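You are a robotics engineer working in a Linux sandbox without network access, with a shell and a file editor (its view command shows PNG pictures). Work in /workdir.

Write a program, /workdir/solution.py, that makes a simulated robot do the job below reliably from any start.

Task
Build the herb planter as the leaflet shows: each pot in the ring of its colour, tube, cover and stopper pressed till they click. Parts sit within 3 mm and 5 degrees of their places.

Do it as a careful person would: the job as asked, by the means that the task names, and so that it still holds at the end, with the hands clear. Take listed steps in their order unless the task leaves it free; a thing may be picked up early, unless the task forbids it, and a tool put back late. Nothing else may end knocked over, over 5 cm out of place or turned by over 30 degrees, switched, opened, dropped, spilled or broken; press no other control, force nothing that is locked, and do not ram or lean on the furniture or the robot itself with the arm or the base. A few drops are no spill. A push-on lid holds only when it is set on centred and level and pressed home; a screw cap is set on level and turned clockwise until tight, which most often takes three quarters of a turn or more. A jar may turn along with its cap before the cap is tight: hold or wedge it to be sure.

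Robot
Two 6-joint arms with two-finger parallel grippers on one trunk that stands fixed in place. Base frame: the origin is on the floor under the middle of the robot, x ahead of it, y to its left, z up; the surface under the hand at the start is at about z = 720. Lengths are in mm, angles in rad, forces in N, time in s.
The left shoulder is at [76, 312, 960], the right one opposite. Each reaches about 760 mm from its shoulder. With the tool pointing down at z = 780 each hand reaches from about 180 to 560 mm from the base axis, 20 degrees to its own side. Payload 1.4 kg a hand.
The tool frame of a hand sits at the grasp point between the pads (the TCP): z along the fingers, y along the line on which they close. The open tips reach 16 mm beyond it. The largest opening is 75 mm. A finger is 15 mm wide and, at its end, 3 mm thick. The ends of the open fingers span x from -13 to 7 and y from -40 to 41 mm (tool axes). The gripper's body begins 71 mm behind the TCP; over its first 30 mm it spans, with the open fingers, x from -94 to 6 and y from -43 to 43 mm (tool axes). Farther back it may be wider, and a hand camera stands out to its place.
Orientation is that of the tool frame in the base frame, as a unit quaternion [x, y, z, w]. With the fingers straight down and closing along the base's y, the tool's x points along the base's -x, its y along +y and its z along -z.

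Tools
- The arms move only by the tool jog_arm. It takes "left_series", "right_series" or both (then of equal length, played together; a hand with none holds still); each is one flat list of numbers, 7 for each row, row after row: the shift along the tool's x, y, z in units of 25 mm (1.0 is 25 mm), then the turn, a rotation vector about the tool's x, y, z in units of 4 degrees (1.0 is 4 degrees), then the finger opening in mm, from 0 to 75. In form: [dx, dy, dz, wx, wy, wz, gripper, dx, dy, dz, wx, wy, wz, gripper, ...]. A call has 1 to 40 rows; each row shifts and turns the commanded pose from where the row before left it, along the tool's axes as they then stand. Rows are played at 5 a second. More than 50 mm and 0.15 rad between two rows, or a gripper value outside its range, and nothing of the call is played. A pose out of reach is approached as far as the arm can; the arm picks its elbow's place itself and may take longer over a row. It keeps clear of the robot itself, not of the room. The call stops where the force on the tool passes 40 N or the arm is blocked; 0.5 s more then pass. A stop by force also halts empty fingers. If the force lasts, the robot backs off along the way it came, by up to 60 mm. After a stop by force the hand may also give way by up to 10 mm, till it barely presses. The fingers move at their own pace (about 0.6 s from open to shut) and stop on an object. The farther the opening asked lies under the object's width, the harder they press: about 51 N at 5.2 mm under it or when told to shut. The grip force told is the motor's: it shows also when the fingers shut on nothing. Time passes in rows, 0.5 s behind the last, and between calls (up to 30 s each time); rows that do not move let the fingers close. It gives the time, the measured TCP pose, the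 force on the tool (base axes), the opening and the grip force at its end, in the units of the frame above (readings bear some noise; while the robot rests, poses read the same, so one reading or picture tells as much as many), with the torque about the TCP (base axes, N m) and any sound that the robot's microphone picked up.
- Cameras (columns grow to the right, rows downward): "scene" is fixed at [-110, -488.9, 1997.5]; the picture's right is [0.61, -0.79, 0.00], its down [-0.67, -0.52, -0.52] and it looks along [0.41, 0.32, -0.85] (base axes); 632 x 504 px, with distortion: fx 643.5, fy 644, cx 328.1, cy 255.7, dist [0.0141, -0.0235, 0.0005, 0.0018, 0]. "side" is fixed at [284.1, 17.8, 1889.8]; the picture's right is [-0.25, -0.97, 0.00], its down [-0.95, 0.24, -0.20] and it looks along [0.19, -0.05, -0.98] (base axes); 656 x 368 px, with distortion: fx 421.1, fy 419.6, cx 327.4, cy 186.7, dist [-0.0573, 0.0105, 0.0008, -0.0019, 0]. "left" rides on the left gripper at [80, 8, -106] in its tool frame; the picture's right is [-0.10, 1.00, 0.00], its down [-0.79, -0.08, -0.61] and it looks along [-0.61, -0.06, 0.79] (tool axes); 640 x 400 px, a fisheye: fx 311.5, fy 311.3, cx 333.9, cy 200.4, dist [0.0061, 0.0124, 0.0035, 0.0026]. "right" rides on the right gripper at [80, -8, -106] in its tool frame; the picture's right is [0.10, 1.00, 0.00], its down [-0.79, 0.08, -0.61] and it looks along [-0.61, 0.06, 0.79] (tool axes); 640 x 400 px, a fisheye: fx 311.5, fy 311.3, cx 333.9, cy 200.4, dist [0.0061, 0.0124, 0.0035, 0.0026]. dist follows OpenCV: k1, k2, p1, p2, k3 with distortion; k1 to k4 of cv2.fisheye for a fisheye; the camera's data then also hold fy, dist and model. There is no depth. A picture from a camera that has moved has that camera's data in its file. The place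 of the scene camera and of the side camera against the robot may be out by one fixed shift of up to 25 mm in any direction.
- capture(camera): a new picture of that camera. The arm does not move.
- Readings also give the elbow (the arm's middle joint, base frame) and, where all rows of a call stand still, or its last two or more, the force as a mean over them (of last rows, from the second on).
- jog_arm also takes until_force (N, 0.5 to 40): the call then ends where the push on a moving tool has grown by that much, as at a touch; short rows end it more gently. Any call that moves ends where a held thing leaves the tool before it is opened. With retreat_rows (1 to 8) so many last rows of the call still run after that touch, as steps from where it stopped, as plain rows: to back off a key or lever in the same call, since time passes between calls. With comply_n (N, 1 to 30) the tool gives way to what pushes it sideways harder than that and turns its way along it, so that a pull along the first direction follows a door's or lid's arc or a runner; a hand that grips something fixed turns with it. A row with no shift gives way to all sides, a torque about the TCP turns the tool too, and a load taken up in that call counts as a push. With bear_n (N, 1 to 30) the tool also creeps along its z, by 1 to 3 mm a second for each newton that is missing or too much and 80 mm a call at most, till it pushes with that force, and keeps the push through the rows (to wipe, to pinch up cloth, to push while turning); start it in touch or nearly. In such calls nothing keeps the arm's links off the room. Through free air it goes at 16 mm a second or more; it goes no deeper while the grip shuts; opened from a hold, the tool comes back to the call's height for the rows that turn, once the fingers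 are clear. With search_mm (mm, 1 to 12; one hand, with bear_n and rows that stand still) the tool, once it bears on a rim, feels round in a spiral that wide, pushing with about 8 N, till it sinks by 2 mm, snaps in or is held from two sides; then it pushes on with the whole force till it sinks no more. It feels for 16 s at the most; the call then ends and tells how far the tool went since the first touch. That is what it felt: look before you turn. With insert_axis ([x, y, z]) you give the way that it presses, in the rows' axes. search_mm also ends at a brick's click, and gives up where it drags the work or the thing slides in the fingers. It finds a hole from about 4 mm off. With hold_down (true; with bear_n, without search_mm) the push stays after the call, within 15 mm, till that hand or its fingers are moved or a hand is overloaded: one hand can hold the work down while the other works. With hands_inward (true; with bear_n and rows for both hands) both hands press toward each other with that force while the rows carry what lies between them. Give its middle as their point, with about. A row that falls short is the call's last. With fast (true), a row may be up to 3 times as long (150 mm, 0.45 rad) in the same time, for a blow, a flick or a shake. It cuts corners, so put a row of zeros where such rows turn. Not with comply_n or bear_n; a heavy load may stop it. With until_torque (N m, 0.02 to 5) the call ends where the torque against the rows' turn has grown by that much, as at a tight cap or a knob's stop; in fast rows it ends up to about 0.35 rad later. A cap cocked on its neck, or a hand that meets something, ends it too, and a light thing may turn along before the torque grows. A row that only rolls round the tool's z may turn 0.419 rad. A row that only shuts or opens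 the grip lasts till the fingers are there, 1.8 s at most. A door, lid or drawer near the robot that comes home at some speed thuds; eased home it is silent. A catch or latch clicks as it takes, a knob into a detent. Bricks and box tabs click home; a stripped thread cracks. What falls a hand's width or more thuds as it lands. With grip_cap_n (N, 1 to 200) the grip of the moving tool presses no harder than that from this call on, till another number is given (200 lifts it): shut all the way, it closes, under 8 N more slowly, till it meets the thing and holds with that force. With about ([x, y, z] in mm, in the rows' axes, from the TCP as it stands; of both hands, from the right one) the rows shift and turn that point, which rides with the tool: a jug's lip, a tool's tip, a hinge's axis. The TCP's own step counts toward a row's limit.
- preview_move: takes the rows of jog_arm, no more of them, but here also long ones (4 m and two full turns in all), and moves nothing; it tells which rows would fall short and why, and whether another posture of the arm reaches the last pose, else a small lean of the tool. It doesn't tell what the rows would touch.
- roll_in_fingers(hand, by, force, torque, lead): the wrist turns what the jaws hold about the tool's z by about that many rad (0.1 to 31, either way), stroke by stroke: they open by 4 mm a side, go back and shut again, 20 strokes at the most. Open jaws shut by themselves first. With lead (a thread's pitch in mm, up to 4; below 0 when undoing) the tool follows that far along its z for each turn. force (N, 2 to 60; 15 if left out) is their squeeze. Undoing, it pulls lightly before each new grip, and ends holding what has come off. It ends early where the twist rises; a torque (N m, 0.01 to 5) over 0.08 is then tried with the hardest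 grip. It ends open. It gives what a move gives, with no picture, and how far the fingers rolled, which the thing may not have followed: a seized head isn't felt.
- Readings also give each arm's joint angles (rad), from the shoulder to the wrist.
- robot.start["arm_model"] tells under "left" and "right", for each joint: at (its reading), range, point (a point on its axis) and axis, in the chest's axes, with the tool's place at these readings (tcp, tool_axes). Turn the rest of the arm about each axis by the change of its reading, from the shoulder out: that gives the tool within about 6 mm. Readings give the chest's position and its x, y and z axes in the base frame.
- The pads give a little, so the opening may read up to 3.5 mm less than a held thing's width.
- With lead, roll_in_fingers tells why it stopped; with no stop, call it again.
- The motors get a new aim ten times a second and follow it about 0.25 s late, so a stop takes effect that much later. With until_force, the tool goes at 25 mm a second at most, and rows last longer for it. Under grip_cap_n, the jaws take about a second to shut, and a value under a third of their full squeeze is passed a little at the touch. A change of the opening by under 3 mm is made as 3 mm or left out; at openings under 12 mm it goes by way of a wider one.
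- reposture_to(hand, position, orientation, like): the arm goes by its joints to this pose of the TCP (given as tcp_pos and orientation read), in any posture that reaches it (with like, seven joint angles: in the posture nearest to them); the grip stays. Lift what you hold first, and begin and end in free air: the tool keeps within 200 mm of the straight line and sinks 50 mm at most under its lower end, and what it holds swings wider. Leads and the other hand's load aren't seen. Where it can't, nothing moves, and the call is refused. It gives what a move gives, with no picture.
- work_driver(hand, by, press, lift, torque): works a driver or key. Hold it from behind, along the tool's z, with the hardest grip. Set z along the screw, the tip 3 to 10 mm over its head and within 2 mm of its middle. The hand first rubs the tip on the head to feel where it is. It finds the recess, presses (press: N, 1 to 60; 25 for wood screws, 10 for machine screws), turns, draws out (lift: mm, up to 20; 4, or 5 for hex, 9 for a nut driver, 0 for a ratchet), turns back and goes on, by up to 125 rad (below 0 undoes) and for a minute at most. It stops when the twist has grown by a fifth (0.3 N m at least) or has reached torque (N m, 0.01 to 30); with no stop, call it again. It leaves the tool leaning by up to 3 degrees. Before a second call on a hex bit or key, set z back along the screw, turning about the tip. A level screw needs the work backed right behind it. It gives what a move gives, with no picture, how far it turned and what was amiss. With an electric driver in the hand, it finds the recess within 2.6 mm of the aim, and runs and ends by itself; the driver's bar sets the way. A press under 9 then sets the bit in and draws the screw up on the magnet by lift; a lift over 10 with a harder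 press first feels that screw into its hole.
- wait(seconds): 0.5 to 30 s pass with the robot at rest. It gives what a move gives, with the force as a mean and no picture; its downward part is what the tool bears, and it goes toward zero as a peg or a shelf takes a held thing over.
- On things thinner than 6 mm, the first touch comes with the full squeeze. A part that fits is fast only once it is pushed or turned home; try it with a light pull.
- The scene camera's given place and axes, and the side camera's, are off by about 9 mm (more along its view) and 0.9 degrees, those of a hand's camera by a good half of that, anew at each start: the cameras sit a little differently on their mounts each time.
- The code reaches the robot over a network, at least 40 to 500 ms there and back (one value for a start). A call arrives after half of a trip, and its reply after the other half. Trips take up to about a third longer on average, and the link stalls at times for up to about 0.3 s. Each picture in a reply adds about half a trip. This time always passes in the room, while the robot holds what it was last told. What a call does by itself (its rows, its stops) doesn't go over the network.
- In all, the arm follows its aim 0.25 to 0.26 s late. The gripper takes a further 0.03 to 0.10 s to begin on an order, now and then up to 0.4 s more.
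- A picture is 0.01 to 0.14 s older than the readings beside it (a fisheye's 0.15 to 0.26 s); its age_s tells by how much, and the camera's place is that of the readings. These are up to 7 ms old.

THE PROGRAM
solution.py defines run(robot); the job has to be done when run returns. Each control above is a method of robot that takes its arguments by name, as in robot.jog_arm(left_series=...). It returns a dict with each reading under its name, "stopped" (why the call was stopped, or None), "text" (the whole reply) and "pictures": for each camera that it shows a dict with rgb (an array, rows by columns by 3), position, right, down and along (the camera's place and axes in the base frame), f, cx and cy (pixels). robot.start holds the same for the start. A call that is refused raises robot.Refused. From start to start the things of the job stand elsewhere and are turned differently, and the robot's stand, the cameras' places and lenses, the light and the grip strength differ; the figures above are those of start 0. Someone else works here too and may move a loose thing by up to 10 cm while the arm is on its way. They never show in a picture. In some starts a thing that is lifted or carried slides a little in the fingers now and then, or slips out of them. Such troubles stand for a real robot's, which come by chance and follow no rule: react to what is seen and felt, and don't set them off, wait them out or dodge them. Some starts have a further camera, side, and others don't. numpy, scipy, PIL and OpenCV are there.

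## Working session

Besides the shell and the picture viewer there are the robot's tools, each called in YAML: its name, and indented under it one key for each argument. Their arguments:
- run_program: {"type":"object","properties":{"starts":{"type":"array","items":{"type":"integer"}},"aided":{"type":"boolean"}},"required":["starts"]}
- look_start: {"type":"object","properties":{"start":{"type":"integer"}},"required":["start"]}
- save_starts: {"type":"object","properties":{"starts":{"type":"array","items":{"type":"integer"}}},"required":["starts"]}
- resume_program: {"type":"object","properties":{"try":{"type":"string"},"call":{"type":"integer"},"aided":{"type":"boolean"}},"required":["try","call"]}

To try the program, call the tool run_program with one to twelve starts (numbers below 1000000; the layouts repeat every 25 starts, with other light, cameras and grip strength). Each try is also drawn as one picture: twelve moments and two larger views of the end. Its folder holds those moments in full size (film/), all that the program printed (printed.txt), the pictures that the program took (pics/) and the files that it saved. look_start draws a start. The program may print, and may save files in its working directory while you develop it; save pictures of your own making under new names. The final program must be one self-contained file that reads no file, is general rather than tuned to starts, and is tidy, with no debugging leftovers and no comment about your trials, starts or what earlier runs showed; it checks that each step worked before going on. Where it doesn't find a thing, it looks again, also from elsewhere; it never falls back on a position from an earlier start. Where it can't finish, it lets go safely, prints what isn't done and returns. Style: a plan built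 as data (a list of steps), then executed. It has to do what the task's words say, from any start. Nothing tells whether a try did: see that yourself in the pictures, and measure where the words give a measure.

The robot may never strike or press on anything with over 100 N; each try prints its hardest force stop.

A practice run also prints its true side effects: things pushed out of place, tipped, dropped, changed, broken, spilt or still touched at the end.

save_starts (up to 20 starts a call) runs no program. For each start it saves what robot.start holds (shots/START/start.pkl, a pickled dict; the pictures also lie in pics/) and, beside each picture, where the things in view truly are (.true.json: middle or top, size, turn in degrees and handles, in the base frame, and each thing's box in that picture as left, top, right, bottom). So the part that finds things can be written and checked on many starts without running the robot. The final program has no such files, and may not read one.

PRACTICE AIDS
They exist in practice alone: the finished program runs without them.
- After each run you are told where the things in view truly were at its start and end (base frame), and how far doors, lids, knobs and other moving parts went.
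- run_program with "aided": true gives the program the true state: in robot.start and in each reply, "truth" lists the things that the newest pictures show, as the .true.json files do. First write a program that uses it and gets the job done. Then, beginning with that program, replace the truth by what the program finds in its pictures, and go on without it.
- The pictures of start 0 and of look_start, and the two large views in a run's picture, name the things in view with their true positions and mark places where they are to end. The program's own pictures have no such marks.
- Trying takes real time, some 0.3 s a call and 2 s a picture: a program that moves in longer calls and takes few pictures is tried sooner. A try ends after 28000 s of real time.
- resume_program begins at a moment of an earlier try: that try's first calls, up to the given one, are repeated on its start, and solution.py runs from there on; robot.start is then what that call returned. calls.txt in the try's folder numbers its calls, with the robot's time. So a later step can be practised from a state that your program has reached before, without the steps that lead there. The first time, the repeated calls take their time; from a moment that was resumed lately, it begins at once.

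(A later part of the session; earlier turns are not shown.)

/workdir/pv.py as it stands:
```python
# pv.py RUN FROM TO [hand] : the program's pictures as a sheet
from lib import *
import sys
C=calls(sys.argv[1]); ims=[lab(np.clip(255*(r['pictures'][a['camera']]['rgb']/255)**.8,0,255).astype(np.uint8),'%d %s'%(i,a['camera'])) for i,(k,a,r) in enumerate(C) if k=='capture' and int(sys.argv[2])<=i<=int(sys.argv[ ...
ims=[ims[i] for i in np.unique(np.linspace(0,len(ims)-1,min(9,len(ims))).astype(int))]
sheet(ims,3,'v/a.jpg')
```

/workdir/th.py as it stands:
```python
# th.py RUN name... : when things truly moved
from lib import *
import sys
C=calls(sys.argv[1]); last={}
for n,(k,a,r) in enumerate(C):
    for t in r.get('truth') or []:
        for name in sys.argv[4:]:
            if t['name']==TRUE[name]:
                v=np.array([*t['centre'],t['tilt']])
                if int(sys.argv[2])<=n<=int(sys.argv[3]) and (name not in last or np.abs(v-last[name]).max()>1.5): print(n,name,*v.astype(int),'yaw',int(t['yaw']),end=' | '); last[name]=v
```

run_program:
  starts: [136,137,138,139,140,141,142,143,144,145,146,147]
  aided: true

```text
start 136: the program ran to its end; ended at 698 s after 448 calls; force stops 0; side effects: none; picture: runs/062_start136/film.png
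truly, at the start (base frame, mm): teal planter middle [515.0, -12.0, 755.0], turned -89.0 degrees; planter deck middle [351.0, -325.0, 751.0], turned -80.0 degrees; basil pot middle [687.0, 237.0, 747.0], turned 80.0 degrees; purple basil pot middle [547.0, 213.0, 777.0], turned 85.0 degrees; oregano pot middle [391.0, 108.0, 746.0], turned -166.0 degrees; level float middle [524.0, -320.0, 779.0], turned -85.0 degrees; gauge tube middle [535.0, -368.0, 745.0], turned -46.0 degrees; gauge cover middle [590.0, -379.0, 747.0], turned 144.0 degrees; filler stopper middle [531.0, 329.0, 741.0], turned -93.0 degrees; herb pot board middle [455.0, 290.0, 725.0], turned -90.0 degrees; planter parts board middle [444.0, -318.0, 734.0], turned -85.0 degrees; red towel middle [499.0, 552.0, 742.0], its own corners [[456.0, 447.0, 746.0], [588.0, 487.0, 723.0], [509.0, 514.0, 780.0], [400.0, 659.0, 723.0]], 19% lying open
truly, at the end (base frame, mm): teal planter middle [383.0, -26.0, 755.0], turned -91.0 degrees; planter deck middle [384.0, -27.0, 803.0], turned -91.0 degrees; basil pot middle [687.0, 237.0, 747.0], turned 80.0 degrees; purple basil pot middle [547.0, 213.0, 777.0], turned 85.0 degrees; oregano pot middle [384.0, 198.0, 757.0], turned -166.0 degrees; level float middle [528.0, -323.0, 779.0], turned -79.0 degrees; gauge tube middle [389.0, -258.0, 745.0], turned -134.0 degrees; gauge cover middle [640.0, -400.0, 737.0], turned -143.0 degrees; filler stopper middle [357.0, 74.0, 800.0], turned -124.0 degrees; planter parts board middle [447.0, -320.0, 734.0], turned -85.0 degrees; herb pot board middle [455.0, 290.0, 725.0], turned -90.0 degrees; red towel middle [499.0, 552.0, 742.0], its own corners [[456.0, 447.0, 746.0], [588.0, 487.0, 723.0], [509.0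, 514.0, 780.0], [400.0, 659.0, 723.0]], 19% lying open
press the stopper in: the left arm was stopped on its way
press the stopper in: the left arm was stopped on its way
press the tube in: the cover is not between the fingers
press the tube in: <<run_path>.Arm object at 0x7f77a2967380>
press the tube in: <<run_path>.Arm object at 0x7f77a2967380>
press the tube in: <<run_path>.Arm object at 0x7f77a2967380>
press the tube in: <<run_path>.Arm object at 0x7f77a2967380>
press the tube in: <<run_path>.Arm object at 0x7f77a2967380>
press the tube in: <<run_path>.Arm object at 0x7f77a2967380>
press the tube in: <<run_path>.Arm object at 0x7f77a2967380>
press the tube in: <<run_path>.Arm object at 0x7f77a2967380>
press the tube in: <<run_path>.Arm object at 0x7f77a2967380>
Not done: press the tube in; stand the float in the tube; check that the tube is still latched; check that the deck lies flat; press the cover on; check that the deck is still down; set the orange pot in its ring; set the purple pot in its ring; set the yellow pot in its ring; check that the cover is still latched; check that the deck still lies flat; check that the pots still sit

start 137: the program ran to its end; ended at 1035 s after 713 calls; force stops 0; side effects: none; picture: runs/062_start137/film.png
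truly, at the start (base frame, mm): teal planter middle [546.0, -13.0, 755.0], turned -93.0 degrees; planter deck middle [363.0, -328.0, 751.0], turned -102.0 degrees; basil pot middle [528.0, 385.0, 778.0], turned -91.0 degrees; purple basil pot middle [348.0, 269.0, 777.0], turned 134.0 degrees; oregano pot middle [405.0, 161.0, 776.0], turned 46.0 degrees; level float middle [530.0, -315.0, 779.0], turned -93.0 degrees; gauge tube middle [490.0, -373.0, 745.0], turned -60.0 degrees; gauge cover middle [538.0, -207.0, 747.0], turned -10.0 degrees; filler stopper middle [366.0, 400.0, 741.0], turned -101.0 degrees; herb pot board middle [436.0, 291.0, 725.0], turned -91.0 degrees; planter parts board middle [451.0, -300.0, 734.0], turned -93.0 degrees; red towel middle [499.0, 552.0, 742.0], its own corners [[456.0, 447.0, 746.0], [588.0, 487.0, 723.0], [509.0, 514.0, 780.0], [400.0, 659.0, 723.0]], 19% lying open
truly, at the end (base frame, mm): teal planter middle [387.0, -18.0, 755.0], turned -94.0 degrees; planter deck middle [387.0, -18.0, 803.0], turned -94.0 degrees; basil pot middle [375.0, 32.0, 800.0], turned -112.0 degrees; purple basil pot middle [370.0, -36.0, 799.0], turned 126.0 degrees; oregano pot middle [365.0, -102.0, 798.0], turned -25.0 degrees; level float middle [417.0, 80.0, 790.0], turned -70.0 degrees; gauge tube middle [416.0, 81.0, 780.0], turned -161.0 degrees; gauge cover middle [416.0, 81.0, 838.0], turned -105.0 degrees; filler stopper middle [366.0, 84.0, 800.0], turned 180.0 degrees; planter parts board middle [451.0, -300.0, 734.0], turned -93.0 degrees; herb pot board middle [436.0, 291.0, 725.0], turned -91.0 degrees; red towel middle [499.0, 552.0, 742.0], its own corners [[456.0, 447.0, 746.0], [588.0, 487.0, 723.0], [509.0, 514.0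, 780.0], [400.0, 659.0, 723.0]], 19% lying open
press the tube in: the tube is not before the fingers
The planter is built.

start 138: the program ran to its end; ended at 1419 s after 888 calls; force stops 0; side effects: none; picture: runs/062_start138/film.png
truly, at the start (base frame, mm): teal planter middle [515.0, 0.0, 755.0], turned -90.0 degrees; planter deck middle [270.0, -291.0, 751.0], turned 76.0 degrees; basil pot middle [415.0, 156.0, 778.0], turned 180.0 degrees; purple basil pot middle [650.0, 233.0, 746.0], turned -80.0 degrees; oregano pot middle [307.0, 220.0, 776.0], turned 180.0 degrees; level float middle [468.0, -311.0, 779.0], turned -96.0 degrees; gauge tube middle [513.0, -183.0, 744.0], turned 62.0 degrees; gauge cover middle [484.0, -363.0, 747.0], turned -164.0 degrees; filler stopper middle [338.0, 319.0, 741.0], turned 51.0 degrees; herb pot board middle [413.0, 281.0, 725.0], turned -88.0 degrees; planter parts board middle [390.0, -292.0, 734.0], turned -96.0 degrees; red towel middle [449.0, 552.0, 742.0], its own corners [[406.0, 447.0, 746.0], [538.0, 487.0, 723.0], [459.0, 514.0, 780.0], [350.0, 660.0, 723.0]], 19% lying open
truly, at the end (base frame, mm): teal planter middle [379.0, -7.0, 755.0], turned -91.0 degrees; planter deck middle [379.0, -7.0, 803.0], turned -91.0 degrees; basil pot middle [365.0, 41.0, 800.0], turned -14.0 degrees; purple basil pot middle [363.0, -25.0, 799.0], turned 2.0 degrees; oregano pot middle [362.0, -93.0, 798.0], turned 103.0 degrees; level float middle [404.0, 92.0, 790.0], turned -17.0 degrees; gauge tube middle [404.0, 92.0, 780.0], turned 44.0 degrees; gauge cover middle [404.0, 92.0, 838.0], turned 64.0 degrees; filler stopper middle [354.0, 94.0, 800.0], turned -82.0 degrees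; herb pot board middle [413.0, 281.0, 725.0], turned -88.0 degrees; planter parts board middle [390.0, -292.0, 734.0], turned -96.0 degrees; red towel middle [449.0, 552.0, 742.0], its own corners [[406.0, 447.0, 746.0], [538.0, 487.0, 723.0], [459.0, 514.0, 780.0], [350.0, 660.0, 723.0]], 19% lying open
The planter is built.

start 139: the program ran to its end; ended at 2583 s after 1557 calls; force stops 0; side effects: none; picture: runs/062_start139/film.png
truly, at the start (base frame, mm): teal planter middle [515.0, -50.0, 755.0], turned -90.0 degrees; planter deck middle [263.0, -396.0, 750.0], turned 94.0 degrees; basil pot middle [470.0, 201.0, 778.0], turned 169.0 degrees; purple basil pot middle [331.0, 312.0, 777.0], turned 61.0 degrees; oregano pot middle [623.0, 328.0, 746.0], turned -98.0 degrees; level float middle [469.0, -343.0, 779.0], turned -86.0 degrees; gauge tube middle [508.0, -292.0, 745.0], turned 164.0 degrees; gauge cover middle [283.0, -231.0, 747.0], turned -38.0 degrees; filler stopper middle [344.0, 166.0, 741.0], turned 141.0 degrees; herb pot board middle [405.0, 240.0, 725.0], turned -90.0 degrees; planter parts board middle [388.0, -339.0, 734.0], turned -86.0 degrees; red towel middle [449.0, 502.0, 742.0], its own corners [[406.0, 397.0, 746.0], [538.0, 437.0, 723.0], [459.0, 464.0, 780.0], [350.0, 610.0, 723.0]], 19% lying open
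truly, at the end (base frame, mm): teal planter middle [404.0, -42.0, 755.0], turned -93.0 degrees; planter deck middle [404.0, -41.0, 803.0], turned -93.0 degrees; basil pot middle [390.0, 7.0, 800.0], turned 180.0 degrees; purple basil pot middle [388.0, -60.0, 799.0], turned -59.0 degrees; oregano pot middle [384.0, -127.0, 798.0], turned 174.0 degrees; level float middle [430.0, 58.0, 790.0], turned -34.0 degrees; gauge tube middle [430.0, 58.0, 780.0], turned -170.0 degrees; gauge cover middle [430.0, 58.0, 838.0], turned 160.0 degrees; filler stopper middle [380.0, 60.0, 800.0], turned -9.0 degrees; planter parts board middle [388.0, -339.0, 734.0], turned -86.0 degrees; red towel middle [449.0, 502.0, 742.0], its own corners [[406.0, 397.0, 746.0], [538.0, 437.0, 723.0], [459.0, 464.0, 780.0], [350.0, 610.0, 723.0]], 19% lying open; herb pot board middle [405.0, 240.0, 725.0], turned -90.0 degrees
lay the deck into the planter: the right arm was stopped on its way
stand the float in the tube: the float is not before the fingers
stand the float in the tube: the float is not before the fingers
stand the float in the tube: the float is not to be seen
stand the float in the tube: the float is not before the fingers
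stand the float in the tube: the float is not before the fingers
stand the float in the tube: the float is not before the fingers
stand the float in the tube: the float is not before the fingers
The planter is built.

start 140: the program ran to its end; ended at 1341 s after 995 calls; force stops 1, the hardest at 40 N; side effects: none; picture: runs/062_start140/film.png
truly, at the start (base frame, mm): teal planter middle [538.0, -74.0, 755.0], turned -95.0 degrees; planter deck middle [327.0, -264.0, 751.0], turned -92.0 degrees; basil pot middle [445.0, 233.0, 778.0], turned -27.0 degrees; purple basil pot middle [458.0, 110.0, 777.0], turned 13.0 degrees; oregano pot middle [376.0, 123.0, 776.0], turned -57.0 degrees; level float middle [513.0, -419.0, 779.0], turned -91.0 degrees; gauge tube middle [571.0, -295.0, 744.0], turned 46.0 degrees; gauge cover middle [465.0, -438.0, 747.0], turned 19.0 degrees; filler stopper middle [535.0, 257.0, 741.0], turned -19.0 degrees; herb pot board middle [455.0, 240.0, 725.0], turned -90.0 degrees; planter parts board middle [433.0, -407.0, 734.0], turned -91.0 degrees; red towel middle [499.0, 502.0, 742.0], its own corners [[456.0, 397.0, 746.0], [588.0, 437.0, 723.0], [509.0, 464.0, 780.0], [400.0, 609.0, 723.0]], 19% lying open
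truly, at the end (base frame, mm): teal planter middle [391.0, -86.0, 755.0], turned -90.0 degrees; planter deck middle [390.0, -86.0, 803.0], turned -90.0 degrees; basil pot middle [374.0, -38.0, 800.0], turned -119.0 degrees; purple basil pot middle [374.0, -105.0, 799.0], turned -91.0 degrees; oregano pot middle [374.0, -172.0, 798.0], turned -116.0 degrees; level float middle [412.0, 15.0, 790.0], turned -17.0 degrees; gauge tube middle [413.0, 14.0, 780.0], turned 177.0 degrees; gauge cover middle [413.0, 14.0, 838.0], turned -16.0 degrees; filler stopper middle [363.0, 14.0, 800.0], turned 180.0 degrees; planter parts board middle [434.0, -407.0, 734.0], turned -91.0 degrees; red towel middle [499.0, 502.0, 742.0], its own corners [[456.0, 397.0, 746.0], [588.0, 437.0, 723.0], [509.0, 464.0, 780.0], [400.0, 609.0, 723.0]], 19% lying open; herb pot board middle [455.0, 240.0, 725.0], turned -90.0 degrees
lay the deck into the planter: the right arm was stopped on its way
press the cover on: the left arm was stopped on its way
press the cover on: the left arm was stopped on its way
The planter is built.

start 141: the program ran to its end; ended at 1577 s after 986 calls; force stops 0; side effects: none; picture: runs/062_start141/film.png
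truly, at the start (base frame, mm): teal planter middle [541.0, -6.0, 755.0], turned -89.0 degrees; planter deck middle [360.0, -329.0, 751.0], turned 121.0 degrees; basil pot middle [525.0, 391.0, 778.0], turned 82.0 degrees; purple basil pot middle [596.0, 332.0, 777.0], turned 175.0 degrees; oregano pot middle [332.0, 289.0, 776.0], turned 53.0 degrees; level float middle [513.0, -311.0, 779.0], turned -93.0 degrees; gauge tube middle [554.0, -364.0, 745.0], turned -142.0 degrees; gauge cover middle [548.0, -251.0, 747.0], turned -32.0 degrees; filler stopper middle [453.0, 348.0, 741.0], turned 100.0 degrees; planter parts board middle [433.0, -297.0, 734.0], turned -93.0 degrees; herb pot board middle [465.0, 291.0, 725.0], turned -91.0 degrees; red towel middle [499.0, 552.0, 742.0], its own corners [[456.0, 447.0, 746.0], [588.0, 487.0, 723.0], [509.0, 514.0, 780.0], [400.0, 660.0, 723.0]], 19% lying open
truly, at the end (base frame, mm): teal planter middle [373.0, -3.0, 755.0], turned -92.0 degrees; planter deck middle [373.0, -3.0, 803.0], turned -92.0 degrees; basil pot middle [358.0, 45.0, 800.0], turned 8.0 degrees; purple basil pot middle [356.0, -22.0, 799.0], turned 77.0 degrees; oregano pot middle [353.0, -88.0, 798.0], turned -25.0 degrees; level float middle [399.0, 96.0, 790.0], turned -56.0 degrees; gauge tube middle [399.0, 96.0, 780.0], turned -47.0 degrees; gauge cover middle [399.0, 96.0, 838.0], turned -153.0 degrees; filler stopper middle [349.0, 98.0, 800.0], turned -172.0 degrees; planter parts board middle [433.0, -297.0, 734.0], turned -93.0 degrees; herb pot board middle [465.0, 291.0, 725.0], turned -91.0 degrees; red towel middle [499.0, 552.0, 742.0], its own corners [[456.0, 447.0, 746.0], [588.0, 487.0, 723.0], [509.0, 514.0, 780.0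], [400.0, 660.0, 723.0]], 19% lying open
lay the deck into the planter: the right arm was stopped on its way
press the tube in: the fingers do not get round the tube
press the tube in: the fingers do not get round the tube
press the tube in: the fingers do not get round the tube
press the cover on: the cover is not before the fingers
The planter is built.

start 142: the program ran to its end; ended at 1325 s after 791 calls; force stops 0; side effects: none; picture: runs/062_start142/film.png
truly, at the start (base frame, mm): teal planter middle [600.0, -52.0, 755.0], turned -88.0 degrees; planter deck middle [362.0, -249.0, 749.0], turned 92.0 degrees; basil pot middle [498.0, 133.0, 778.0], turned 86.0 degrees; purple basil pot middle [410.0, 130.0, 777.0], turned 127.0 degrees; oregano pot middle [604.0, 300.0, 776.0], turned 109.0 degrees; level float middle [571.0, -346.0, 779.0], turned -85.0 degrees; gauge tube middle [509.0, -273.0, 745.0], turned -4.0 degrees; gauge cover middle [509.0, -381.0, 747.0], turned -5.0 degrees; filler stopper middle [457.0, 265.0, 741.0], turned -123.0 degrees; herb pot board middle [505.0, 240.0, 725.0], turned -90.0 degrees; planter parts board middle [491.0, -343.0, 734.0], turned -85.0 degrees; red towel middle [549.0, 502.0, 742.0], its own corners [[506.0, 397.0, 746.0], [637.0, 437.0, 723.0], [559.0, 464.0, 780.0], [450.0, 610.0, 723.0]], 19% lying open
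truly, at the end (base frame, mm): teal planter middle [403.0, -69.0, 755.0], turned -85.0 degrees; planter deck middle [402.0, -68.0, 803.0], turned -85.0 degrees; basil pot middle [382.0, -22.0, 800.0], turned -15.0 degrees; purple basil pot middle [387.0, -88.0, 799.0], turned 74.0 degrees; oregano pot middle [394.0, -155.0, 798.0], turned 55.0 degrees; level float middle [415.0, 34.0, 790.0], turned -6.0 degrees; gauge tube middle [415.0, 34.0, 780.0], turned 56.0 degrees; gauge cover middle [415.0, 34.0, 838.0], turned 171.0 degrees; filler stopper middle [365.0, 29.0, 800.0], turned 94.0 degrees; planter parts board middle [491.0, -343.0, 734.0], turned -85.0 degrees; red towel middle [549.0, 502.0, 742.0], its own corners [[506.0, 397.0, 746.0], [637.0, 437.0, 723.0], [559.0, 464.0, 780.0], [450.0, 610.0, 723.0]], 19% lying open; herb pot board middle [505.0, 240.0, 725.0], turned -90.0 degrees
press the tube in: the right arm was stopped on its way
The planter is built.

start 143: the program ran to its end; ended at 1180 s after 802 calls; force stops 0; side effects: none; picture: runs/062_start143/film.png
truly, at the start (base frame, mm): teal planter middle [546.0, -13.0, 755.0], turned -90.0 degrees; planter deck middle [341.0, -218.0, 751.0], turned -84.0 degrees; basil pot middle [406.0, 285.0, 778.0], turned -14.0 degrees; purple basil pot middle [372.0, 175.0, 777.0], turned -104.0 degrees; oregano pot middle [404.0, 372.0, 776.0], turned -18.0 degrees; level float middle [535.0, -300.0, 779.0], turned -90.0 degrees; gauge tube middle [433.0, -404.0, 745.0], turned 120.0 degrees; gauge cover middle [465.0, -263.0, 747.0], turned 151.0 degrees; filler stopper middle [588.0, 322.0, 741.0], turned -114.0 degrees; herb pot board middle [451.0, 278.0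, 725.0], turned -90.0 degrees; planter parts board middle [455.0, -290.0, 734.0], turned -90.0 degrees; red towel middle [499.0, 552.0, 742.0], its own corners [[456.0, 447.0, 746.0], [588.0, 487.0, 723.0], [509.0, 514.0, 780.0], [400.0, 659.0, 723.0]], 19% lying open
truly, at the end (base frame, mm): teal planter middle [372.0, -11.0, 755.0], turned -90.0 degrees; planter deck middle [373.0, -10.0, 803.0], turned -91.0 degrees; basil pot middle [357.0, 38.0, 800.0], turned -133.0 degrees; purple basil pot middle [356.0, -29.0, 799.0], turned -135.0 degrees; oregano pot middle [356.0, -97.0, 798.0], turned -104.0 degrees; level float middle [395.0, 90.0, 790.0], turned -22.0 degrees; gauge tube middle [396.0, 90.0, 780.0], turned 88.0 degrees; gauge cover middle [396.0, 90.0, 838.0], turned 27.0 degrees; filler stopper middle [346.0, 90.0, 800.0], turned 158.0 degrees; herb pot board middle [451.0, 278.0, 725.0], turned -90.0 degrees; planter parts board middle [455.0, -290.0, 734.0], turned -90.0 degrees; red towel middle [499.0, 552.0, 742.0], its own corners [[456.0, 447.0, 746.0], [588.0, 487.0, 723.0], [509.0, 514.0, 780.0], [400.0, 659.0, 723.0]], 19% lying open
press the tube in: the right arm was stopped on its way
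press the cover on: the cover is not between the fingers
The planter is built.

start 144: the program ran to its end; ended at 1067 s after 813 calls; force stops 0; side effects: none; picture: runs/062_start144/film.png
truly, at the start (base frame, mm): teal planter middle [538.0, -57.0, 755.0], turned -92.0 degrees; planter deck middle [381.0, -407.0, 751.0], turned 99.0 degrees; basil pot middle [585.0, 332.0, 778.0], turned -7.0 degrees; purple basil pot middle [444.0, 185.0, 777.0], turned -86.0 degrees; oregano pot middle [558.0, 226.0, 776.0], turned -167.0 degrees; level float middle [518.0, -350.0, 779.0], turned -88.0 degrees; gauge tube middle [504.0, -444.0, 744.0], turned 179.0 degrees; gauge cover middle [579.0, -239.0, 747.0], turned -76.0 degrees; filler stopper middle [380.0, 352.0, 741.0], turned 117.0 degrees; planter parts board middle [437.0, -344.0, 734.0], turned -88.0 degrees; red towel middle [499.0, 502.0, 742.0], its own corners [[456.0, 397.0, 746.0], [587.0, 437.0, 723.0], [509.0, 464.0, 780.0], [400.0, 610.0, 723.0]], 19% lying open; herb pot board middle [453.0, 242.0, 725.0], turned -90.0 degrees
truly, at the end (base frame, mm): teal planter middle [382.0, -44.0, 755.0], turned -91.0 degrees; planter deck middle [382.0, -44.0, 803.0], turned -92.0 degrees; basil pot middle [368.0, 4.0, 800.0], turned 7.0 degrees; purple basil pot middle [366.0, -63.0, 799.0], turned -148.0 degrees; oregano pot middle [363.0, -129.0, 798.0], turned 134.0 degrees; level float middle [406.0, 55.0, 790.0], turned -42.0 degrees; gauge tube middle [407.0, 56.0, 780.0], turned 104.0 degrees; gauge cover middle [407.0, 56.0, 838.0], turned -76.0 degrees; filler stopper middle [357.0, 57.0, 800.0], turned 57.0 degrees; planter parts board middle [438.0, -344.0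, 734.0], turned -88.0 degrees; red towel middle [499.0, 502.0, 742.0], its own corners [[456.0, 397.0, 746.0], [587.0, 437.0, 723.0], [509.0, 464.0, 780.0], [400.0, 610.0, 723.0]], 19% lying open; herb pot board middle [453.0, 242.0, 725.0], turned -90.0 degrees
lay the deck into the planter: the right arm was stopped on its way
The planter is built.

start 145: the program ran to its end; ended at 1284 s after 873 calls; force stops 0; side effects: none; picture: runs/062_start145/film.png
truly, at the start (base frame, mm): teal planter middle [549.0, -16.0, 755.0], turned -89.0 degrees; planter deck middle [385.0, -200.0, 751.0], turned -98.0 degrees; basil pot middle [418.0, 74.0, 746.0], turned -165.0 degrees; purple basil pot middle [357.0, 247.0, 777.0], turned 118.0 degrees; oregano pot middle [581.0, 179.0, 776.0], turned 69.0 degrees; level float middle [517.0, -331.0, 779.0], turned -93.0 degrees; gauge tube middle [407.0, -367.0, 745.0], turned 56.0 degrees; gauge cover middle [573.0, -281.0, 747.0], turned 124.0 degrees; filler stopper middle [331.0, 382.0, 741.0], turned 3.0 degrees; planter parts board middle [437.0, -317.0, 734.0], turned -93.0 degrees; herb pot board middle [435.0, 290.0, 725.0], turned -89.0 degrees
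truly, at the end (base frame, mm): teal planter middle [389.0, -22.0, 755.0], turned -90.0 degrees; planter deck middle [389.0, -22.0, 803.0], turned -91.0 degrees; basil pot middle [374.0, 27.0, 800.0], turned -82.0 degrees; purple basil pot middle [373.0, -41.0, 799.0], turned 67.0 degrees; oregano pot middle [372.0, -108.0, 798.0], turned 10.0 degrees; level float middle [413.0, 78.0, 790.0], turned -52.0 degrees; gauge tube middle [413.0, 78.0, 780.0], turned 73.0 degrees; gauge cover middle [413.0, 78.0, 838.0], turned 61.0 degrees; filler stopper middle [363.0, 78.0, 800.0], turned 64.0 degrees; planter parts board middle [437.0, -317.0, 734.0], turned -93.0 degrees; herb pot board middle [435.0, 290.0, 725.0], turned -89.0 degrees; red towel middle [499.0, 552.0, 742.0], its own corners [[456.0, 447.0, 746.0], [588.0, 487.0, 723.0], [509.0, 514.0, 780.0], [400.0, 660.0, 723.0]], 19% lying open
The planter is built.

start 146: the program ran to its end; ended at 1361 s after 815 calls; force stops 0; side effects: none; picture: runs/062_start146/film.png
truly, at the start (base frame, mm): teal planter middle [591.0, 34.0, 755.0], turned -8.0 degrees; planter deck middle [469.0, -378.0, 751.0], turned -94.0 degrees; basil pot middle [506.0, 262.0, 778.0], turned 139.0 degrees; purple basil pot middle [548.0, 176.0, 777.0], turned 77.0 degrees; oregano pot middle [391.0, 153.0, 776.0], turned -43.0 degrees; level float middle [628.0, -399.0, 779.0], turned -94.0 degrees; gauge tube middle [671.0, -372.0, 745.0], turned -10.0 degrees; gauge cover middle [564.0, -343.0, 747.0], turned 45.0 degrees; filler stopper middle [415.0, 348.0, 741.0], turned 67.0 degrees; planter parts board middle [549.0, -383.0, 734.0], turned -94.0 degrees; red towel middle [599.0, 552.0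, 742.0], its own corners [[556.0, 447.0, 746.0], [688.0, 487.0, 723.0], [609.0, 514.0, 780.0], [500.0, 659.0, 723.0]], 19% lying open; herb pot board middle [525.0, 281.0, 725.0], turned -88.0 degrees
truly, at the end (base frame, mm): teal planter middle [428.0, -42.0, 755.0], turned -88.0 degrees; planter deck middle [429.0, -41.0, 803.0], turned -88.0 degrees; basil pot middle [410.0, 7.0, 800.0], turned 80.0 degrees; purple basil pot middle [413.0, -61.0, 799.0], turned 35.0 degrees; oregano pot middle [415.0, -128.0, 798.0], turned -43.0 degrees; level float middle [447.0, 59.0, 790.0], turned -79.0 degrees; gauge tube middle [447.0, 59.0, 780.0], turned -163.0 degrees; gauge cover middle [447.0, 59.0, 838.0], turned -115.0 degrees; filler stopper middle [397.0, 58.0, 800.0], turned 85.0 degrees; herb pot board middle [525.0, 281.0, 725.0], turned -88.0 degrees; planter parts board middle [549.0, -383.0, 734.0], turned -94.0 degrees; red towel middle [599.0, 552.0, 742.0], its own corners [[556.0, 447.0, 746.0], [688.0, 487.0, 723.0], [609.0, 514.0, 780.0], [500.0, 659.0, 723.0]], 19% lying open
The planter is built.

start 147: the program ran to its end; ended at 1197 s after 710 calls; force stops 0; side effects: none; picture: runs/062_start147/film.png
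truly, at the start (base frame, mm): teal planter middle [562.0, -2.0, 755.0], turned -89.0 degrees; planter deck middle [380.0, -307.0, 751.0], turned -89.0 degrees; basil pot middle [507.0, 253.0, 778.0], turned -180.0 degrees; purple basil pot middle [430.0, 175.0, 777.0], turned -171.0 degrees; oregano pot middle [384.0, 280.0, 776.0], turned 88.0 degrees; level float middle [540.0, -315.0, 779.0], turned -89.0 degrees; gauge tube middle [570.0, -178.0, 745.0], turned 112.0 degrees; gauge cover middle [476.0, -184.0, 747.0], turned -4.0 degrees; filler stopper middle [571.0, 300.0, 741.0], turned -180.0 degrees; herb pot board middle [455.0, 290.0, 725.0], turned -90.0 degrees; planter parts board middle [460.0, -306.0, 734.0], turned -89.0 degrees; red towel middle [499.0, 552.0, 742.0], its own corners [[456.0, 447.0, 746.0], [588.0, 487.0, 723.0], [509.0, 514.0, 780.0], [400.0, 659.0, 723.0]], 19% lying open
truly, at the end (base frame, mm): teal planter middle [378.0, -12.0, 755.0], turned -92.0 degrees; planter deck middle [378.0, -13.0, 803.0], turned -91.0 degrees; basil pot middle [363.0, 35.0, 800.0], turned 118.0 degrees; purple basil pot middle [361.0, -31.0, 799.0], turned 158.0 degrees; oregano pot middle [360.0, -98.0, 798.0], turned -19.0 degrees; level float middle [402.0, 87.0, 790.0], turned -30.0 degrees; gauge tube middle [402.0, 87.0, 780.0], turned 90.0 degrees; gauge cover middle [402.0, 87.0, 838.0], turned -89.0 degrees; filler stopper middle [352.0, 88.0, 800.0], turned 135.0 degrees; planter parts board middle [460.0, -306.0, 734.0], turned -89.0 degrees; herb pot board middle [455.0, 290.0, 725.0], turned -90.0 degrees; red towel middle [499.0, 552.0, 742.0], its own corners [[456.0, 447.0, 746.0], [588.0, 487.0, 723.0], [509.0, 514.0,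 780.0], [400.0, 659.0, 723.0]], 19% lying open
The planter is built.
```

```bash
cd /workdir && cp final_062.py solution.py
```

```text
(no output)
```

```bash
cd /workdir && n=$(grep -n "DONE press the stopper" runs/062_start136/trace.txt | cut -d: -f1); tail -n +$n runs/062_start136/trace.txt | grep -v "\] settle" | cut -c1-210 | head -75; sed -n 268,316p src/p8_job.py
```

```text
[344] DONE press the stopper in
[349] chi tube 0 2 0.96
[349] chi float 0 15 0.88
[349] chi float 2 6 0.88
[349] chi cover 0 2 0.99
[349] observe right {'tube': 0.96, 'float': 0.88, 'cover': 0.99}
[353] chi tube 0 1 0.93
[353] chi deck 0 4 0.79
[353] chi float 0 10 1.0
[353] chi cover 0 0 0.93
[353] observe right {'tube': 0.93, 'deck': 0.79, 'float': 1.0, 'cover': 0.93}
[353] option right -0.06 [-0.67  0.   -0.74  5.91  0.   54.81] None
[353] option right -0.56 [-0.67  0.   -0.74  7.58  0.   56.66] None
[353] option right -1.15 [-0.81  0.   -0.59  9.64  0.   54.85] None
[353] option right -1.33 [ 0.83  0.   -0.56 -9.54  0.   74.63] None
[353] option right -1.72 [  0.83   0.    -0.56 -11.62   0.    76.03] None
[353] option right -0.06 [-0.67  0.   -0.74  5.91  0.   54.81] None
[353] option right -0.55 [-0.67  0.   -0.74  7.58  0.   45.66] None
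[353] option right -0.56 [-0.67  0.   -0.74  7.58  0.   56.66] None
[353] option right -0.86 [-0.91  0.   -0.41  8.98  0.   40.64] 0.66
[353] option right -0.89 [-0.91  0.   -0.41  8.98  0.   51.64] None
[353] option right -0.94 [-0.81  0.   -0.59  9.64  0.   43.85] None
[357] chi cover 0 1 0.99
[357] chi deck 0 1 0.57
[357] chi float 0 1 0.82
[357] chi tube 0 1 0.98
[357] observe right {'cover': 0.99, 'deck': 0.57, 'float': 0.82, 'tube': 0.98}
[361] chi cover 0 0 0.87
[361] chi float 0 2 0.72
[361] chi tube 0 5 0.92
[361] observe right {'cover': 0.87, 'float': 0.72, 'tube': 0.92}
[361] option right 0.11 [ 0.91  0.    0.41 -8.98  0.    8.36] 3.13
[361] option right -0.29 [  0.91   0.     0.41 -11.27   0.     7.34] 3.4
[361] option right -0.29 [ 0.98  0.    0.21 -9.96  0.   10.35] 0.74
[361] option right -0.51 [ 0.81  0.    0.59 -7.61  0.    6.61] 3.38
[361] option right -0.76 [ 0.91  0.    0.41 -8.98  0.   16.36] None
[361] option right -0.78 [  0.98   0.     0.21 -12.4    0.     9.83] 2.23
[365] chi cover 0 1 0.85
[365] chi float 0 7 0.82
[365] chi tube 0 4 0.93
[365] observe right {'cover': 0.85, 'float': 0.82, 'tube': 0.93}
[368] chi cover 0 1 0.83
[368] chi float 0 5 0.89
[368] chi tube 0 5 0.95
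[368] observe right {'cover': 0.83, 'float': 0.89, 'tube': 0.95}
[374] descent [2.02 1.35 0.57]
[375] chi cover 0 0 0.83
[375] chi float 0 2 0.87
[375] chi tube 0 4 0.94
[375] observe right {'cover': 0.83, 'float': 0.87, 'tube': 0.94}
[375] take miss cover [1.54 1.12 0.51] 22 room 1.3
[376] gripped 31.7 50.4
[379] chi cover 0 0 0.81
[379] chi float 0 4 0.83
[379] chi tube 0 2 0.98
[379] observe right {'cover': 0.81, 'float': 0.83, 'tube': 0.98}
[379] in hand cover 0.81341803 [ 1.36  0.14 -1.93  0.01 -0.01 -0.  ]
[379] meeting 2.811890508125952 [  0.32  -0.44  -0.84  -0.81   0.32  -0.48   0.48   0.84  -0.26 350.    70.   910.  ] [ -0.58  -0.46   0.68  -0.82   0.33  -0.47  -0.    -0.83  -0.56 352.82 100.66 926.26]
[383] chi cover 0 0 0.65
[383] chi yellow pot 0 1 0.96
[383] chi stopper 0 1 0.95
[383] observe right {'cover': 0.65, 'deck': 0.95, 'yellow pot': 0.96, 'stopper': 0.95}
[383] in hand cover 0.6530384 [ 1.37  0.17 -1.76  0.01 -0.02  0.  ]
[387] chi cover 0 3 0.72
[387] chi deck 0 4 0.89
[387] chi stopper 0 1 1.0
[387] observe left {'cover': 0.73, 'deck': 0.89, 'stopper': 1.0}
[391] chi cover 0 1 0.68
[391] chi deck 0 3 0.88
[391] chi stopper 0 1 0.94
[391] observe left {'cover': 0.68, 'deck': 0.88, 'stopper': 0.94}
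[396] descent [-0.67 -0.68  0.02]
[397] chi deck 0 1 0.89
[397] observe left {'cover': 0, 'deck': 0.89}
[397] TROUBLE press the tube in the cover is not between the fingers 

    def best_pick(self, body, usable, without=()):
        """The best way to pick a part up so that an arm holds it by a grasp usable to it, at once or after changing hands."""
        direct = [choice for arm in self.arms for choice in self.pick_choices(arm, body, usable[arm], without)]
        options = sorted(direct, key=lambda choice: -choice.rating)[:1]
        if body.round and not (options and options[0].rating > 0):
            tried = set()
            for choice in self.picks(body, without):
                taker = self.other(choice.arm)
                if len(tried) < (6 if options else 16) and (choice.arm, id(choice.grasp.tool)) not in tried and usable[taker]:
                    tried.add((choice.arm, id(choice.grasp.tool)))
                    found = self.planner.meeting(body, choice.arm, choice.grasp, taker, usable[taker])
                    trace("option", choice.arm.name, round(choice.rating, 2), choice.grasp.tool[:3, 2:].T.ravel(), found and round(found[0], 2))
                    if found:
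                        options.append(choice._replace(rating=choice.rating + found[0] - 5))
        return max(options, key=lambda option: option.rating, default=None)

    def any_pick(self, body, needed, without=()):
        """A way to pick a part up only to put it down in a better place, with so much room; or None."""
        part = PARTS[body.name]
        grasps = part.grasps + part.other_grasps + skewed(part.other_grasps)
        grasps += [grasp._replace(opening=grasp.opening - 8, cost=grasp.cost + 1) for grasp in shallower(grasps, 3)]
        picks = [choice for arm in self.arms for choice in
                 self.choices(arm, body, self.scene.where(body), grasps, (backed_off(55), raised(40)), without, needed)]
        return max(picks, key=lambda choice: choice.rating, default=None)

    def stand_aside(self, body):
        """Take a lying part away and stand it up, so that it cannot roll; False if it cannot be gripped."""
        self.locate(body)
        choice = self.best_pick(body, {arm: PARTS[body.name].grasps for arm in self.arms}) or self.any_pick(body, 1)
        if choice is None:
            return False
        self.pick_up(body, choice)
        if not body.shape.topples and body.local[2, 2] > -0.6:
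            self.hand_over(body, PARTS[body.name].grasps[:5])
        self.put_down(body.parent)
        self.locate(body)
        return True

    def fetch(self, body):
        """Pick a part up, or else make room for that.  Only where nothing else helps may the fingers brush past a thing."""
        usable = {arm: self.usable(arm, body) for arm in self.arms}
        choice = self.best_pick(body, usable)
        part = [(body.shape, self.scene.where(body))]
        beside = [other for other in self.scene.known() if other.rolls and other is not body
                  and self.planner.gaps(other.local[None], other.shape.points, part, False)[0] < 25]
        if choice is None and any(self.best_pick(body, usable, [other]) and self.stand_aside(other) for other in beside):
            return
        choice = choice or self.any_pick(body, 1) or self.any_pick(body, -3) or self.any_pick(body, -3, beside)
```

```bash
cd /workdir && a=$(grep -n "DONE press the tube" runs/062_start139/trace.txt | cut -d: -f1); b=$(grep -n "DONE stand the float" runs/062_start139/trace.txt | cut -d: -f1); sed -n ${a},${b}p runs/062_start139/trace.txt | grep -v "\] settle" | cut -c1-170 | head -130; grep -n -B8 -A8 "force" runs/062_start140/trace.txt | grep -v "\] settle" | cut -c1-200 | head -30
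```

```text
[402] DONE press the tube in
[407] chi deck 0 3 0.72
[407] chi cover 0 2 0.9
[407] observe right {'float': 0, 'deck': 0.72, 'cover': 0.9}
[411] observe right {'float': 0}
[415] chi cover 0 0 0.79
[415] observe right {'float': 0, 'cover': 0.79}
[415] search float 0 0
[435] chi float 0 18 0.78
[435] chi float 2 18 0.78
[435] chi float 5 18 0.78
[435] chi float 12 18 0.78
[435] chi float 0 33 0.7
[435] chi float 2 18 0.7
[435] chi float 5 6 0.7
[435] chi float 0 83 0.75
[435] chi float 2 38 0.75
[435] chi float 5 15 0.75
[435] chi float 12 4 0.75
[435] candidate float [ 515. -340.  728.] [ 1.  0. -0.] -0.02 [0.78, 0, 0.7, 0, None, None, 0, 0.75]
[435] chi float 0 2 0.75
[435] chi float 0 44 0.63
[435] chi float 0 384 0.95
[435] chi float 2 104 0.95
[435] chi float 5 28 0.95
[435] chi float 12 6 0.95
[435] chi float 0 9 0.62
[435] chi float 0 3 0.69
[435] candidate float [ 491. -355.  738.] [ 0.9 -0.3 -0. ] 0.21 [0.75, 0, 0, 0, 0.95, None, 0.62, 0.69]
[435] chi float 0 2 0.72
[435] chi float 0 39 0.58
[435] chi float 0 186 0.74
[435] chi float 2 103 0.74
[435] chi float 5 32 0.74
[435] chi float 12 7 0.74
[435] chi float 0 13 0.65
[435] chi float 0 5 0.74
[435] candidate float [ 514. -368.  728.] [ 0.9 -0.3 -0. ] 0.05 [0.72, 0, 0, 0, 0.74, None, 0.65, 0.74]
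[435] search float 0.21409714 [   0.99   -0.03   -0.14  451.8  -338.4   747.39]
[456] chi float 0 17 0.77
[456] chi float 2 17 0.77
[456] chi float 5 17 0.77
[456] chi float 12 17 0.77
[456] chi float 0 33 0.7
[456] chi float 2 18 0.7
[456] chi float 5 6 0.7
[456] chi float 0 4 0.55
[456] chi float 0 102 0.75
[456] chi float 2 43 0.75
[456] chi float 5 14 0.75
[456] chi float 12 4 0.75
[456] candidate float [ 515. -340.  728.] [ 1.  0. -0.] 0.18 [0.77, 0, 0.7, 0, None, None, 0.55, 0.75, None, None, None, None, None]
[456] chi float 0 3 0.75
[456] chi float 0 52 0.67
[456] chi float 2 25 0.67
[456] chi float 5 8 0.67
[456] chi float 0 83 0.86
[456] chi float 2 29 0.86
[456] chi float 5 8 0.86
[456] chi float 0 6 0.62
[456] chi float 0 3 0.7
[456] candidate float [ 491. -355.  738.] [ 0.9 -0.3 -0. ] 0.46 [0.75, 0, 0.67, 0, 0.86, None, 0.62, 0.7, None, None, None, None, None]
[456] chi float 0 2 0.72
[456] chi float 0 30 0.58
[456] chi float 0 219 0.7
[456] chi float 2 91 0.7
[456] chi float 5 28 0.7
[456] chi float 12 7 0.7
[456] candidate float [ 514. -368.  728.] [ 0.9 -0.3 -0. ] -0.48 [0.72, 0, 0, 0, None, None, 0, 0.7, None, None, None, None, None]
[456] chi float 0 1 0.66
[456] candidate float [494. 435. 728.] [-0.9 -0.3 -0. ] -0.29 [0.66, None, None, None, None, None, None, None, None, None, None, 0, 0]
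[456] search float 0.45651457 [   0.99   -0.04   -0.16  451.05 -337.91  749.16]
[477] chi float 0 18 0.77
[477] chi float 2 18 0.77
[477] chi float 5 18 0.77
[477] chi float 12 18 0.77
[477] chi float 0 36 0.73
[477] chi float 2 18 0.73
[477] chi float 5 6 0.73
[477] chi float 0 73 0.73
[477] chi float 2 32 0.73
[477] chi float 5 11 0.73
[477] candidate float [ 526. -340.  728.] [ 1.   0.2 -0. ] -0.02 [0.77, 0, 0.73, 0, None, None, 0, 0.73, None, None, None, None, None, None, None, None, None, None]
[477] chi float 0 2 0.74
[477] chi float 0 56 0.69
[477] chi float 2 26 0.69
[477] chi float 5 9 0.69
[477] chi float 0 78 0.86
[477] chi float 2 28 0.86
[477] chi float 5 8 0.86
[477] chi float 0 7 0.62
[477] chi float 0 3 0.68
[477] candidate float [ 494. -355.  738.] [ 0.9 -0.3 -0. ] 0.45 [0.74, 0, 0.69, 0, 0.86, None, 0.62, 0.68, None, None, None, None, None, None, None, None, None, None]
[477] chi float 0 2 0.72
[477] chi float 0 30 0.58
[477] chi float 0 188 0.74
[477] chi float 2 103 0.74
[477] chi float 5 32 0.74
[477] chi float 12 7 0.74
[477] chi float 0 13 0.66
[477] chi float 0 4 0.74
[477] candidate float [ 514. -368.  728.] [ 0.9 -0.3 -0. ] 0.06 [0.72, 0, 0, 0, 0.74, None, 0.66, 0.74, None, None, None, None, None, None, None, None, None, None]
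[477] chi float 0 1 0.67
[477] candidate float [494. 435. 728.] [-0.9 -0.3 -0. ] -0.28 [0.67, None, None, None, None, None, None, None, None, None, None, 0, 0, None, None, None, None, None]
[477] search float 0.4456587 [   0.99   -0.04   -0.14  451.79 -337.95  747.6 ]
[498] chi float 0 17 0.76
[498] chi float 2 17 0.76
[498] chi float 5 17 0.76
[498] chi float 12 17 0.76
[498] chi float 0 33 0.7
[498] chi float 2 17 0.7
[498] chi float 5 6 0.7
[498] chi float 0 4 0.55
[498] chi float 0 105 0.76
[498] chi float 2 43 0.76
[498] chi float 5 14 0.76
[498] chi float 12 4 0.76
[498] candidate float [ 512. -340.  728.] [ 1.  0. -0.] 0.18 [0.76, 0, 0.7, 0, None, None, 0.55, 0.76, None, None, None, None, None, None, None, None, None, None, None, N
[498] chi float 0 2 0.75
[498] chi float 0 61 0.71
[498] chi float 2 26 0.71
[498] chi float 5 9 0.71
[498] chi float 0 78 0.86
[498] chi float 2 28 0.86
[498] chi float 5 8 0.86
[498] chi float 0 7 0.62
[498] chi float 0 3 0.69
[498] candidate float [ 494. -355.  738.] [ 0.9 -0.3 -0. ] 0.49 [0.75, 0, 0.71, 0, 0.86, None, 0.62, 0.69, None, None, None, None, None, None, None, None, None, None, Non
[498] chi float 0 2 0.72
[498] chi float 0 32 0.59
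409-[241] chi deck 0 0 0.95
410-[241] observe right {'planter': None, 'deck': 0.95}
411-[241] in hand deck 0.9459459 [-0.48  0.14  0.25  0.    0.    0.01]
412-[242] chi deck 0 2 0.92
413-[242] chi purple pot 0 0 0.94
414-[242] chi yellow pot 0 0 0.97
415-[242] observe left {'planter': None, 'deck': 0.92, 'purple pot': 0.94, 'yellow pot': 0.97}
416-[242] before release deck [1.81 0.58 0.28]
417:[243] heard/stopped None stopped in row 1 (right hand): the force on the tool passed its limit at 40 N (the readings are from after the stop); the commanded pose is now the measured one
418-[250] chi planter 0 1 0.74
419-[250] chi deck 0 1 0.94
420-[250] chi tube 0 0 0.88
421-[250] observe right {'planter': 0.74, 'deck': 0.94, 'tube': 0.88}
422-[251] chi planter 0 3 0.82
423-[251] chi deck 0 8 0.93
424-[251] chi purple pot 0 0 0.96
425-[251] chi yellow pot 0 0 0.98
```

```bash
cd /workdir && export OMP_NUM_THREADS=1; n=$(grep -n "\[397\] TROUBLE" runs/062_start136/trace.txt | cut -d: -f1); tail -n +$n runs/062_start136/trace.txt | grep -v "\] settle\|\] chi" | cut -c1-210 | head -60; python pv.py 062_start139 400 800 right; a=$(grep -n "DONE press the tube" runs/062_start139/trace.txt | cut -d: -f1); b=$(grep -n "DONE stand the float" runs/062_start139/trace.txt | cut -d: -f1); sed -n ${a},${b}p runs/062_start139/trace.txt | grep -E "\] (search|TROUBLE|fetch|gripped|meeting|DONE)" | cut -c1-170; python th.py 062_start139 0 1100 "level float"
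```

```text
[397] TROUBLE press the tube in the cover is not between the fingers 
[405] observe right {'tube': 0.99, 'deck': 0.94, 'cover': 0.94}
[409] observe right {'tube': 0.99, 'float': 0.77, 'cover': 0.93}
[409] fetch tube right 1.1061536292950505 19 [  -0.32   -0.62   -0.71   -0.9     0.44    0.02    0.3     0.65   -0.7   532.84 -372.36  749.09]
[413] observe right {'tube': 0.89, 'deck': 0.9, 'cover': 0}
[417] observe right {'tube': 0.86, 'deck': 0.84, 'cover': 0}
[424] descent [1.15 1.28 0.42]
[425] observe right {'tube': 0.85, 'deck': 0.95}
[425] take miss tube [1.12 0.6  1.19] 22 room -0.5
[426] gripped 24.9 50.9
[429] observe right {'tube': 0, 'deck': 0.84}
[429] in hand tube 0 [-1.46 -0.39  1.29  0.    0.   -0.  ]
[433] observe right {'tube': 0, 'deck': 0.96}
[433] in hand tube 0 [-1.45 -0.41  1.34  0.    0.    0.  ]
[437] observe right {'cover': None, 'tube': 0.88}
[437] in hand cover 0 [-7.64 -5.03 48.89 -1.52  2.11 -0.  ]
[443] TROUBLE press the tube in <<run_path>.Arm object at 0x7f77a2967380> Traceback (most recent call last):
  File "solution.py", line 2415, in carry_out
    step.action(job, *step.arguments)
    ~~~~~~~~~~~^^^^^^^^^^^^^^^^^^^^^^
  File "solution.py", line 2316, in fit
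    choices = self.seatings(arm, body)
  File "solution.py", line 2044, in seatings
    return self.place_choices(arm, body, self.seat(body) @ shift(z=spare), part.entry + 30 - spare, grasps)
           ~~~~~~~~~~~~~~~~~~^^^^^^^^^^^^^^^^^^^^^^^^^^^^^^^^^^^^^^^^^^^^^^^^^^^^^^^^^^^^^^^^^^^^^^^^^^^^^^
  File "solution.py", line 1616, in place_choices
    held = self.grasps[arm]._replace(tool=inv(body.local))
           ~~~~~~~~~~~^^^^^
KeyError: <<run_path>.Arm object at 0x7f77a2967380>

[446] TROUBLE press the tube in <<run_path>.Arm object at 0x7f77a2967380> Traceback (most recent call last):
  File "solution.py", line 2415, in carry_out
    step.action(job, *step.arguments)
    ~~~~~~~~~~~^^^^^^^^^^^^^^^^^^^^^^
  File "solution.py", line 2316, in fit
    choices = self.seatings(arm, body)
  File "solution.py", line 2044, in seatings
    return self.place_choices(arm, body, self.seat(body) @ shift(z=spare), part.entry + 30 - spare, grasps)
           ~~~~~~~~~~~~~~~~~~^^^^^^^^^^^^^^^^^^^^^^^^^^^^^^^^^^^^^^^^^^^^^^^^^^^^^^^^^^^^^^^^^^^^^^^^^^^^^^
  File "solution.py", line 1616, in place_choices
    held = self.grasps[arm]._replace(tool=inv(body.local))
           ~~~~~~~~~~~^^^^^
KeyError: <<run_path>.Arm object at 0x7f77a2967380>

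[448] TROUBLE press the tube in <<run_path>.Arm object at 0x7f77a2967380> Traceback (most recent call last):
  File "solution.py", line 2415, in carry_out
    step.action(job, *step.arguments)
    ~~~~~~~~~~~^^^^^^^^^^^^^^^^^^^^^^
  File "solution.py", line 2316, in fit
    choices = self.seatings(arm, body)
  File "solution.py", line 2044, in seatings
    return self.place_choices(arm, body, self.seat(body) @ shift(z=spare), part.entry + 30 - spare, grasps)
           ~~~~~~~~~~~~~~~~~~^^^^^^^^^^^^^^^^^^^^^^^^^^^^^^^^^^^^^^^^^^^^^^^^^^^^^^^^^^^^^^^^^^^^^^^^^^^^^^
  File "solution.py", line 1616, in place_choices
    held = self.grasps[arm]._replace(tool=inv(body.local))
           ~~~~~~~~~~~^^^^^
KeyError: <<run_path>.Arm object at 0x7f77a2967380>

[448] TROUBLE press the tube in <<run_path>.Arm object at 0x7f77a2967380> Traceback (most recent call last):
  File "solution.py", line 2415, in carry_out
[402] DONE press the tube in
[415] search float 0 0
[435] search float 0.21409714 [   0.99   -0.03   -0.14  451.8  -338.4   747.39]
[456] search float 0.45651457 [   0.99   -0.04   -0.16  451.05 -337.91  749.16]
[477] search float 0.4456587 [   0.99   -0.04   -0.14  451.79 -337.95  747.6 ]
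[498] search float 0.48805776 [   0.99   -0.04   -0.14  452.   -337.87  747.24]
[498] fetch float right 0.5534671656958343 18 [  -1.      0.04   -0.07    0.04    1.     -0.      0.07   -0.     -1.    469.56 -338.58  754.82]
[503] TROUBLE stand the float in the tube the float is not before the fingers 
[515] search float 0 0
[534] search float 0.20368135 [   0.99   -0.02   -0.13  452.86 -338.47  746.42]
[555] search float 0.05574827 [   0.92   -0.32    0.24  458.92 -341.01  730.03]
[576] search float 0.23300499 [   0.99   -0.03   -0.13  452.62 -338.07  746.55]
[597] search float 0.22470146 [   0.99   -0.02   -0.13  452.53 -337.99  746.51]
[597] fetch float right 0.5764910540682031 18 [  -1.      0.02   -0.08    0.02    1.     -0.      0.08   -0.     -1.    470.04 -338.42  754.24]
[602] TROUBLE stand the float in the tube the float is not before the fingers 
[614] search float 0 0
[634] search float 0 0
[655] search float 0 0
[676] search float 0 0
[697] search float 0 0
[697] TROUBLE stand the float in the tube the float is not to be seen 
[710] search float 0 0
[730] search float 0.23657227 [   0.99   -0.03   -0.13  451.65 -338.08  743.  ]
[751] search float 0.18595499 [   0.99   -0.04   -0.14  453.92 -337.79  744.38]
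[772] search float 0.15396053 [   0.99   -0.04   -0.15  453.62 -337.63  744.73]
[793] search float 0.1806584 [   0.99   -0.04   -0.15  453.59 -337.5   744.57]
[793] fetch float right -0.8944415813619209 18 [  -0.77    0.03   -0.64    0.04    1.      0.      0.64   -0.03   -0.77  465.52 -337.97  748.76]
[798] TROUBLE stand the float in the tube the float is not before the fingers 
[811] search float 0 0
[831] search float 0.22466308 [   0.99   -0.03   -0.15  451.44 -337.32  746.  ]
[852] search float 0.25619334 [   1.     -0.03    0.01  450.67 -337.24  738.27]
[873] search float 0.20321971 [   0.99   -0.03   -0.15  451.39 -337.14  745.76]
[894] search float 0.2134127 [   0.99   -0.03   -0.15  451.98 -336.95  746.91]
[894] fetch float right -1.9680855994431252 18 [  -1.      0.03   -0.06    0.03    1.     -0.      0.06   -0.     -1.    469.6  -337.47  754.37]
[902] TROUBLE stand the float in the tube the float is not before the fingers 
[915] search float 0 0
[935] search float 0.16477847 [   0.99   -0.03   -0.13  451.75 -337.04  746.57]
[956] search float 0.15984988 [   0.99   -0.03   -0.13  450.93 -336.97  746.51]
[977] search float 0.1665405 [   0.99   -0.03   -0.14  451.71 -336.98  746.63]
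[997] search float 0.16099477 [   0.99   -0.03   -0.13  451.65 -336.97  746.56]
[997] fetch float right -3.334338332631953 18 [  -0.76    0.03   -0.65    0.03    1.      0.      0.65   -0.02   -0.76  463.54 -337.36  750.91]
[1002] TROUBLE stand the float in the tube the float is not before the fingers 
[1015] search float 0 0
[1035] search float 0.20768487 [   0.99   -0.02   -0.13  452.96 -337.53  745.35]
[1056] search float 0.15712589 [   1.     -0.01   -0.09  452.8  -338.72  735.9 ]
[1077] search float 0.2105599 [   0.99   -0.02   -0.13  452.79 -337.4   745.02]
[1098] search float 0.14364636 [   0.99   -0.03   -0.11  455.41 -337.86  736.69]
[1098] fetch float right -0.16063330472047205 10 [  -0.99    0.03    0.11    0.03    1.     -0.     -0.11    0.     -0.99  475.26 -338.44  748.08]
[1103] TROUBLE stand the float in the tube the float is not before the fingers 
[1115] search float 1.2715764 [   0.01   -0.      1.    459.29 -339.26  728.99]
[1115] fetch float right 1.5729955579337578 18 [  -0.79    0.46   -0.4     0.5     0.87   -0.      0.34   -0.2    -0.92  455.24 -336.79  830.52]
[1133] gripped 11.8 54.8
[1173] DONE stand the float in the tubeTraceback (most recent call last):
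  File "/workdir/th.py", line 8, in <module>
    if t['name']==TRUE[name]:
                  ~~~~^^^^^^
KeyError: 'level float'
```

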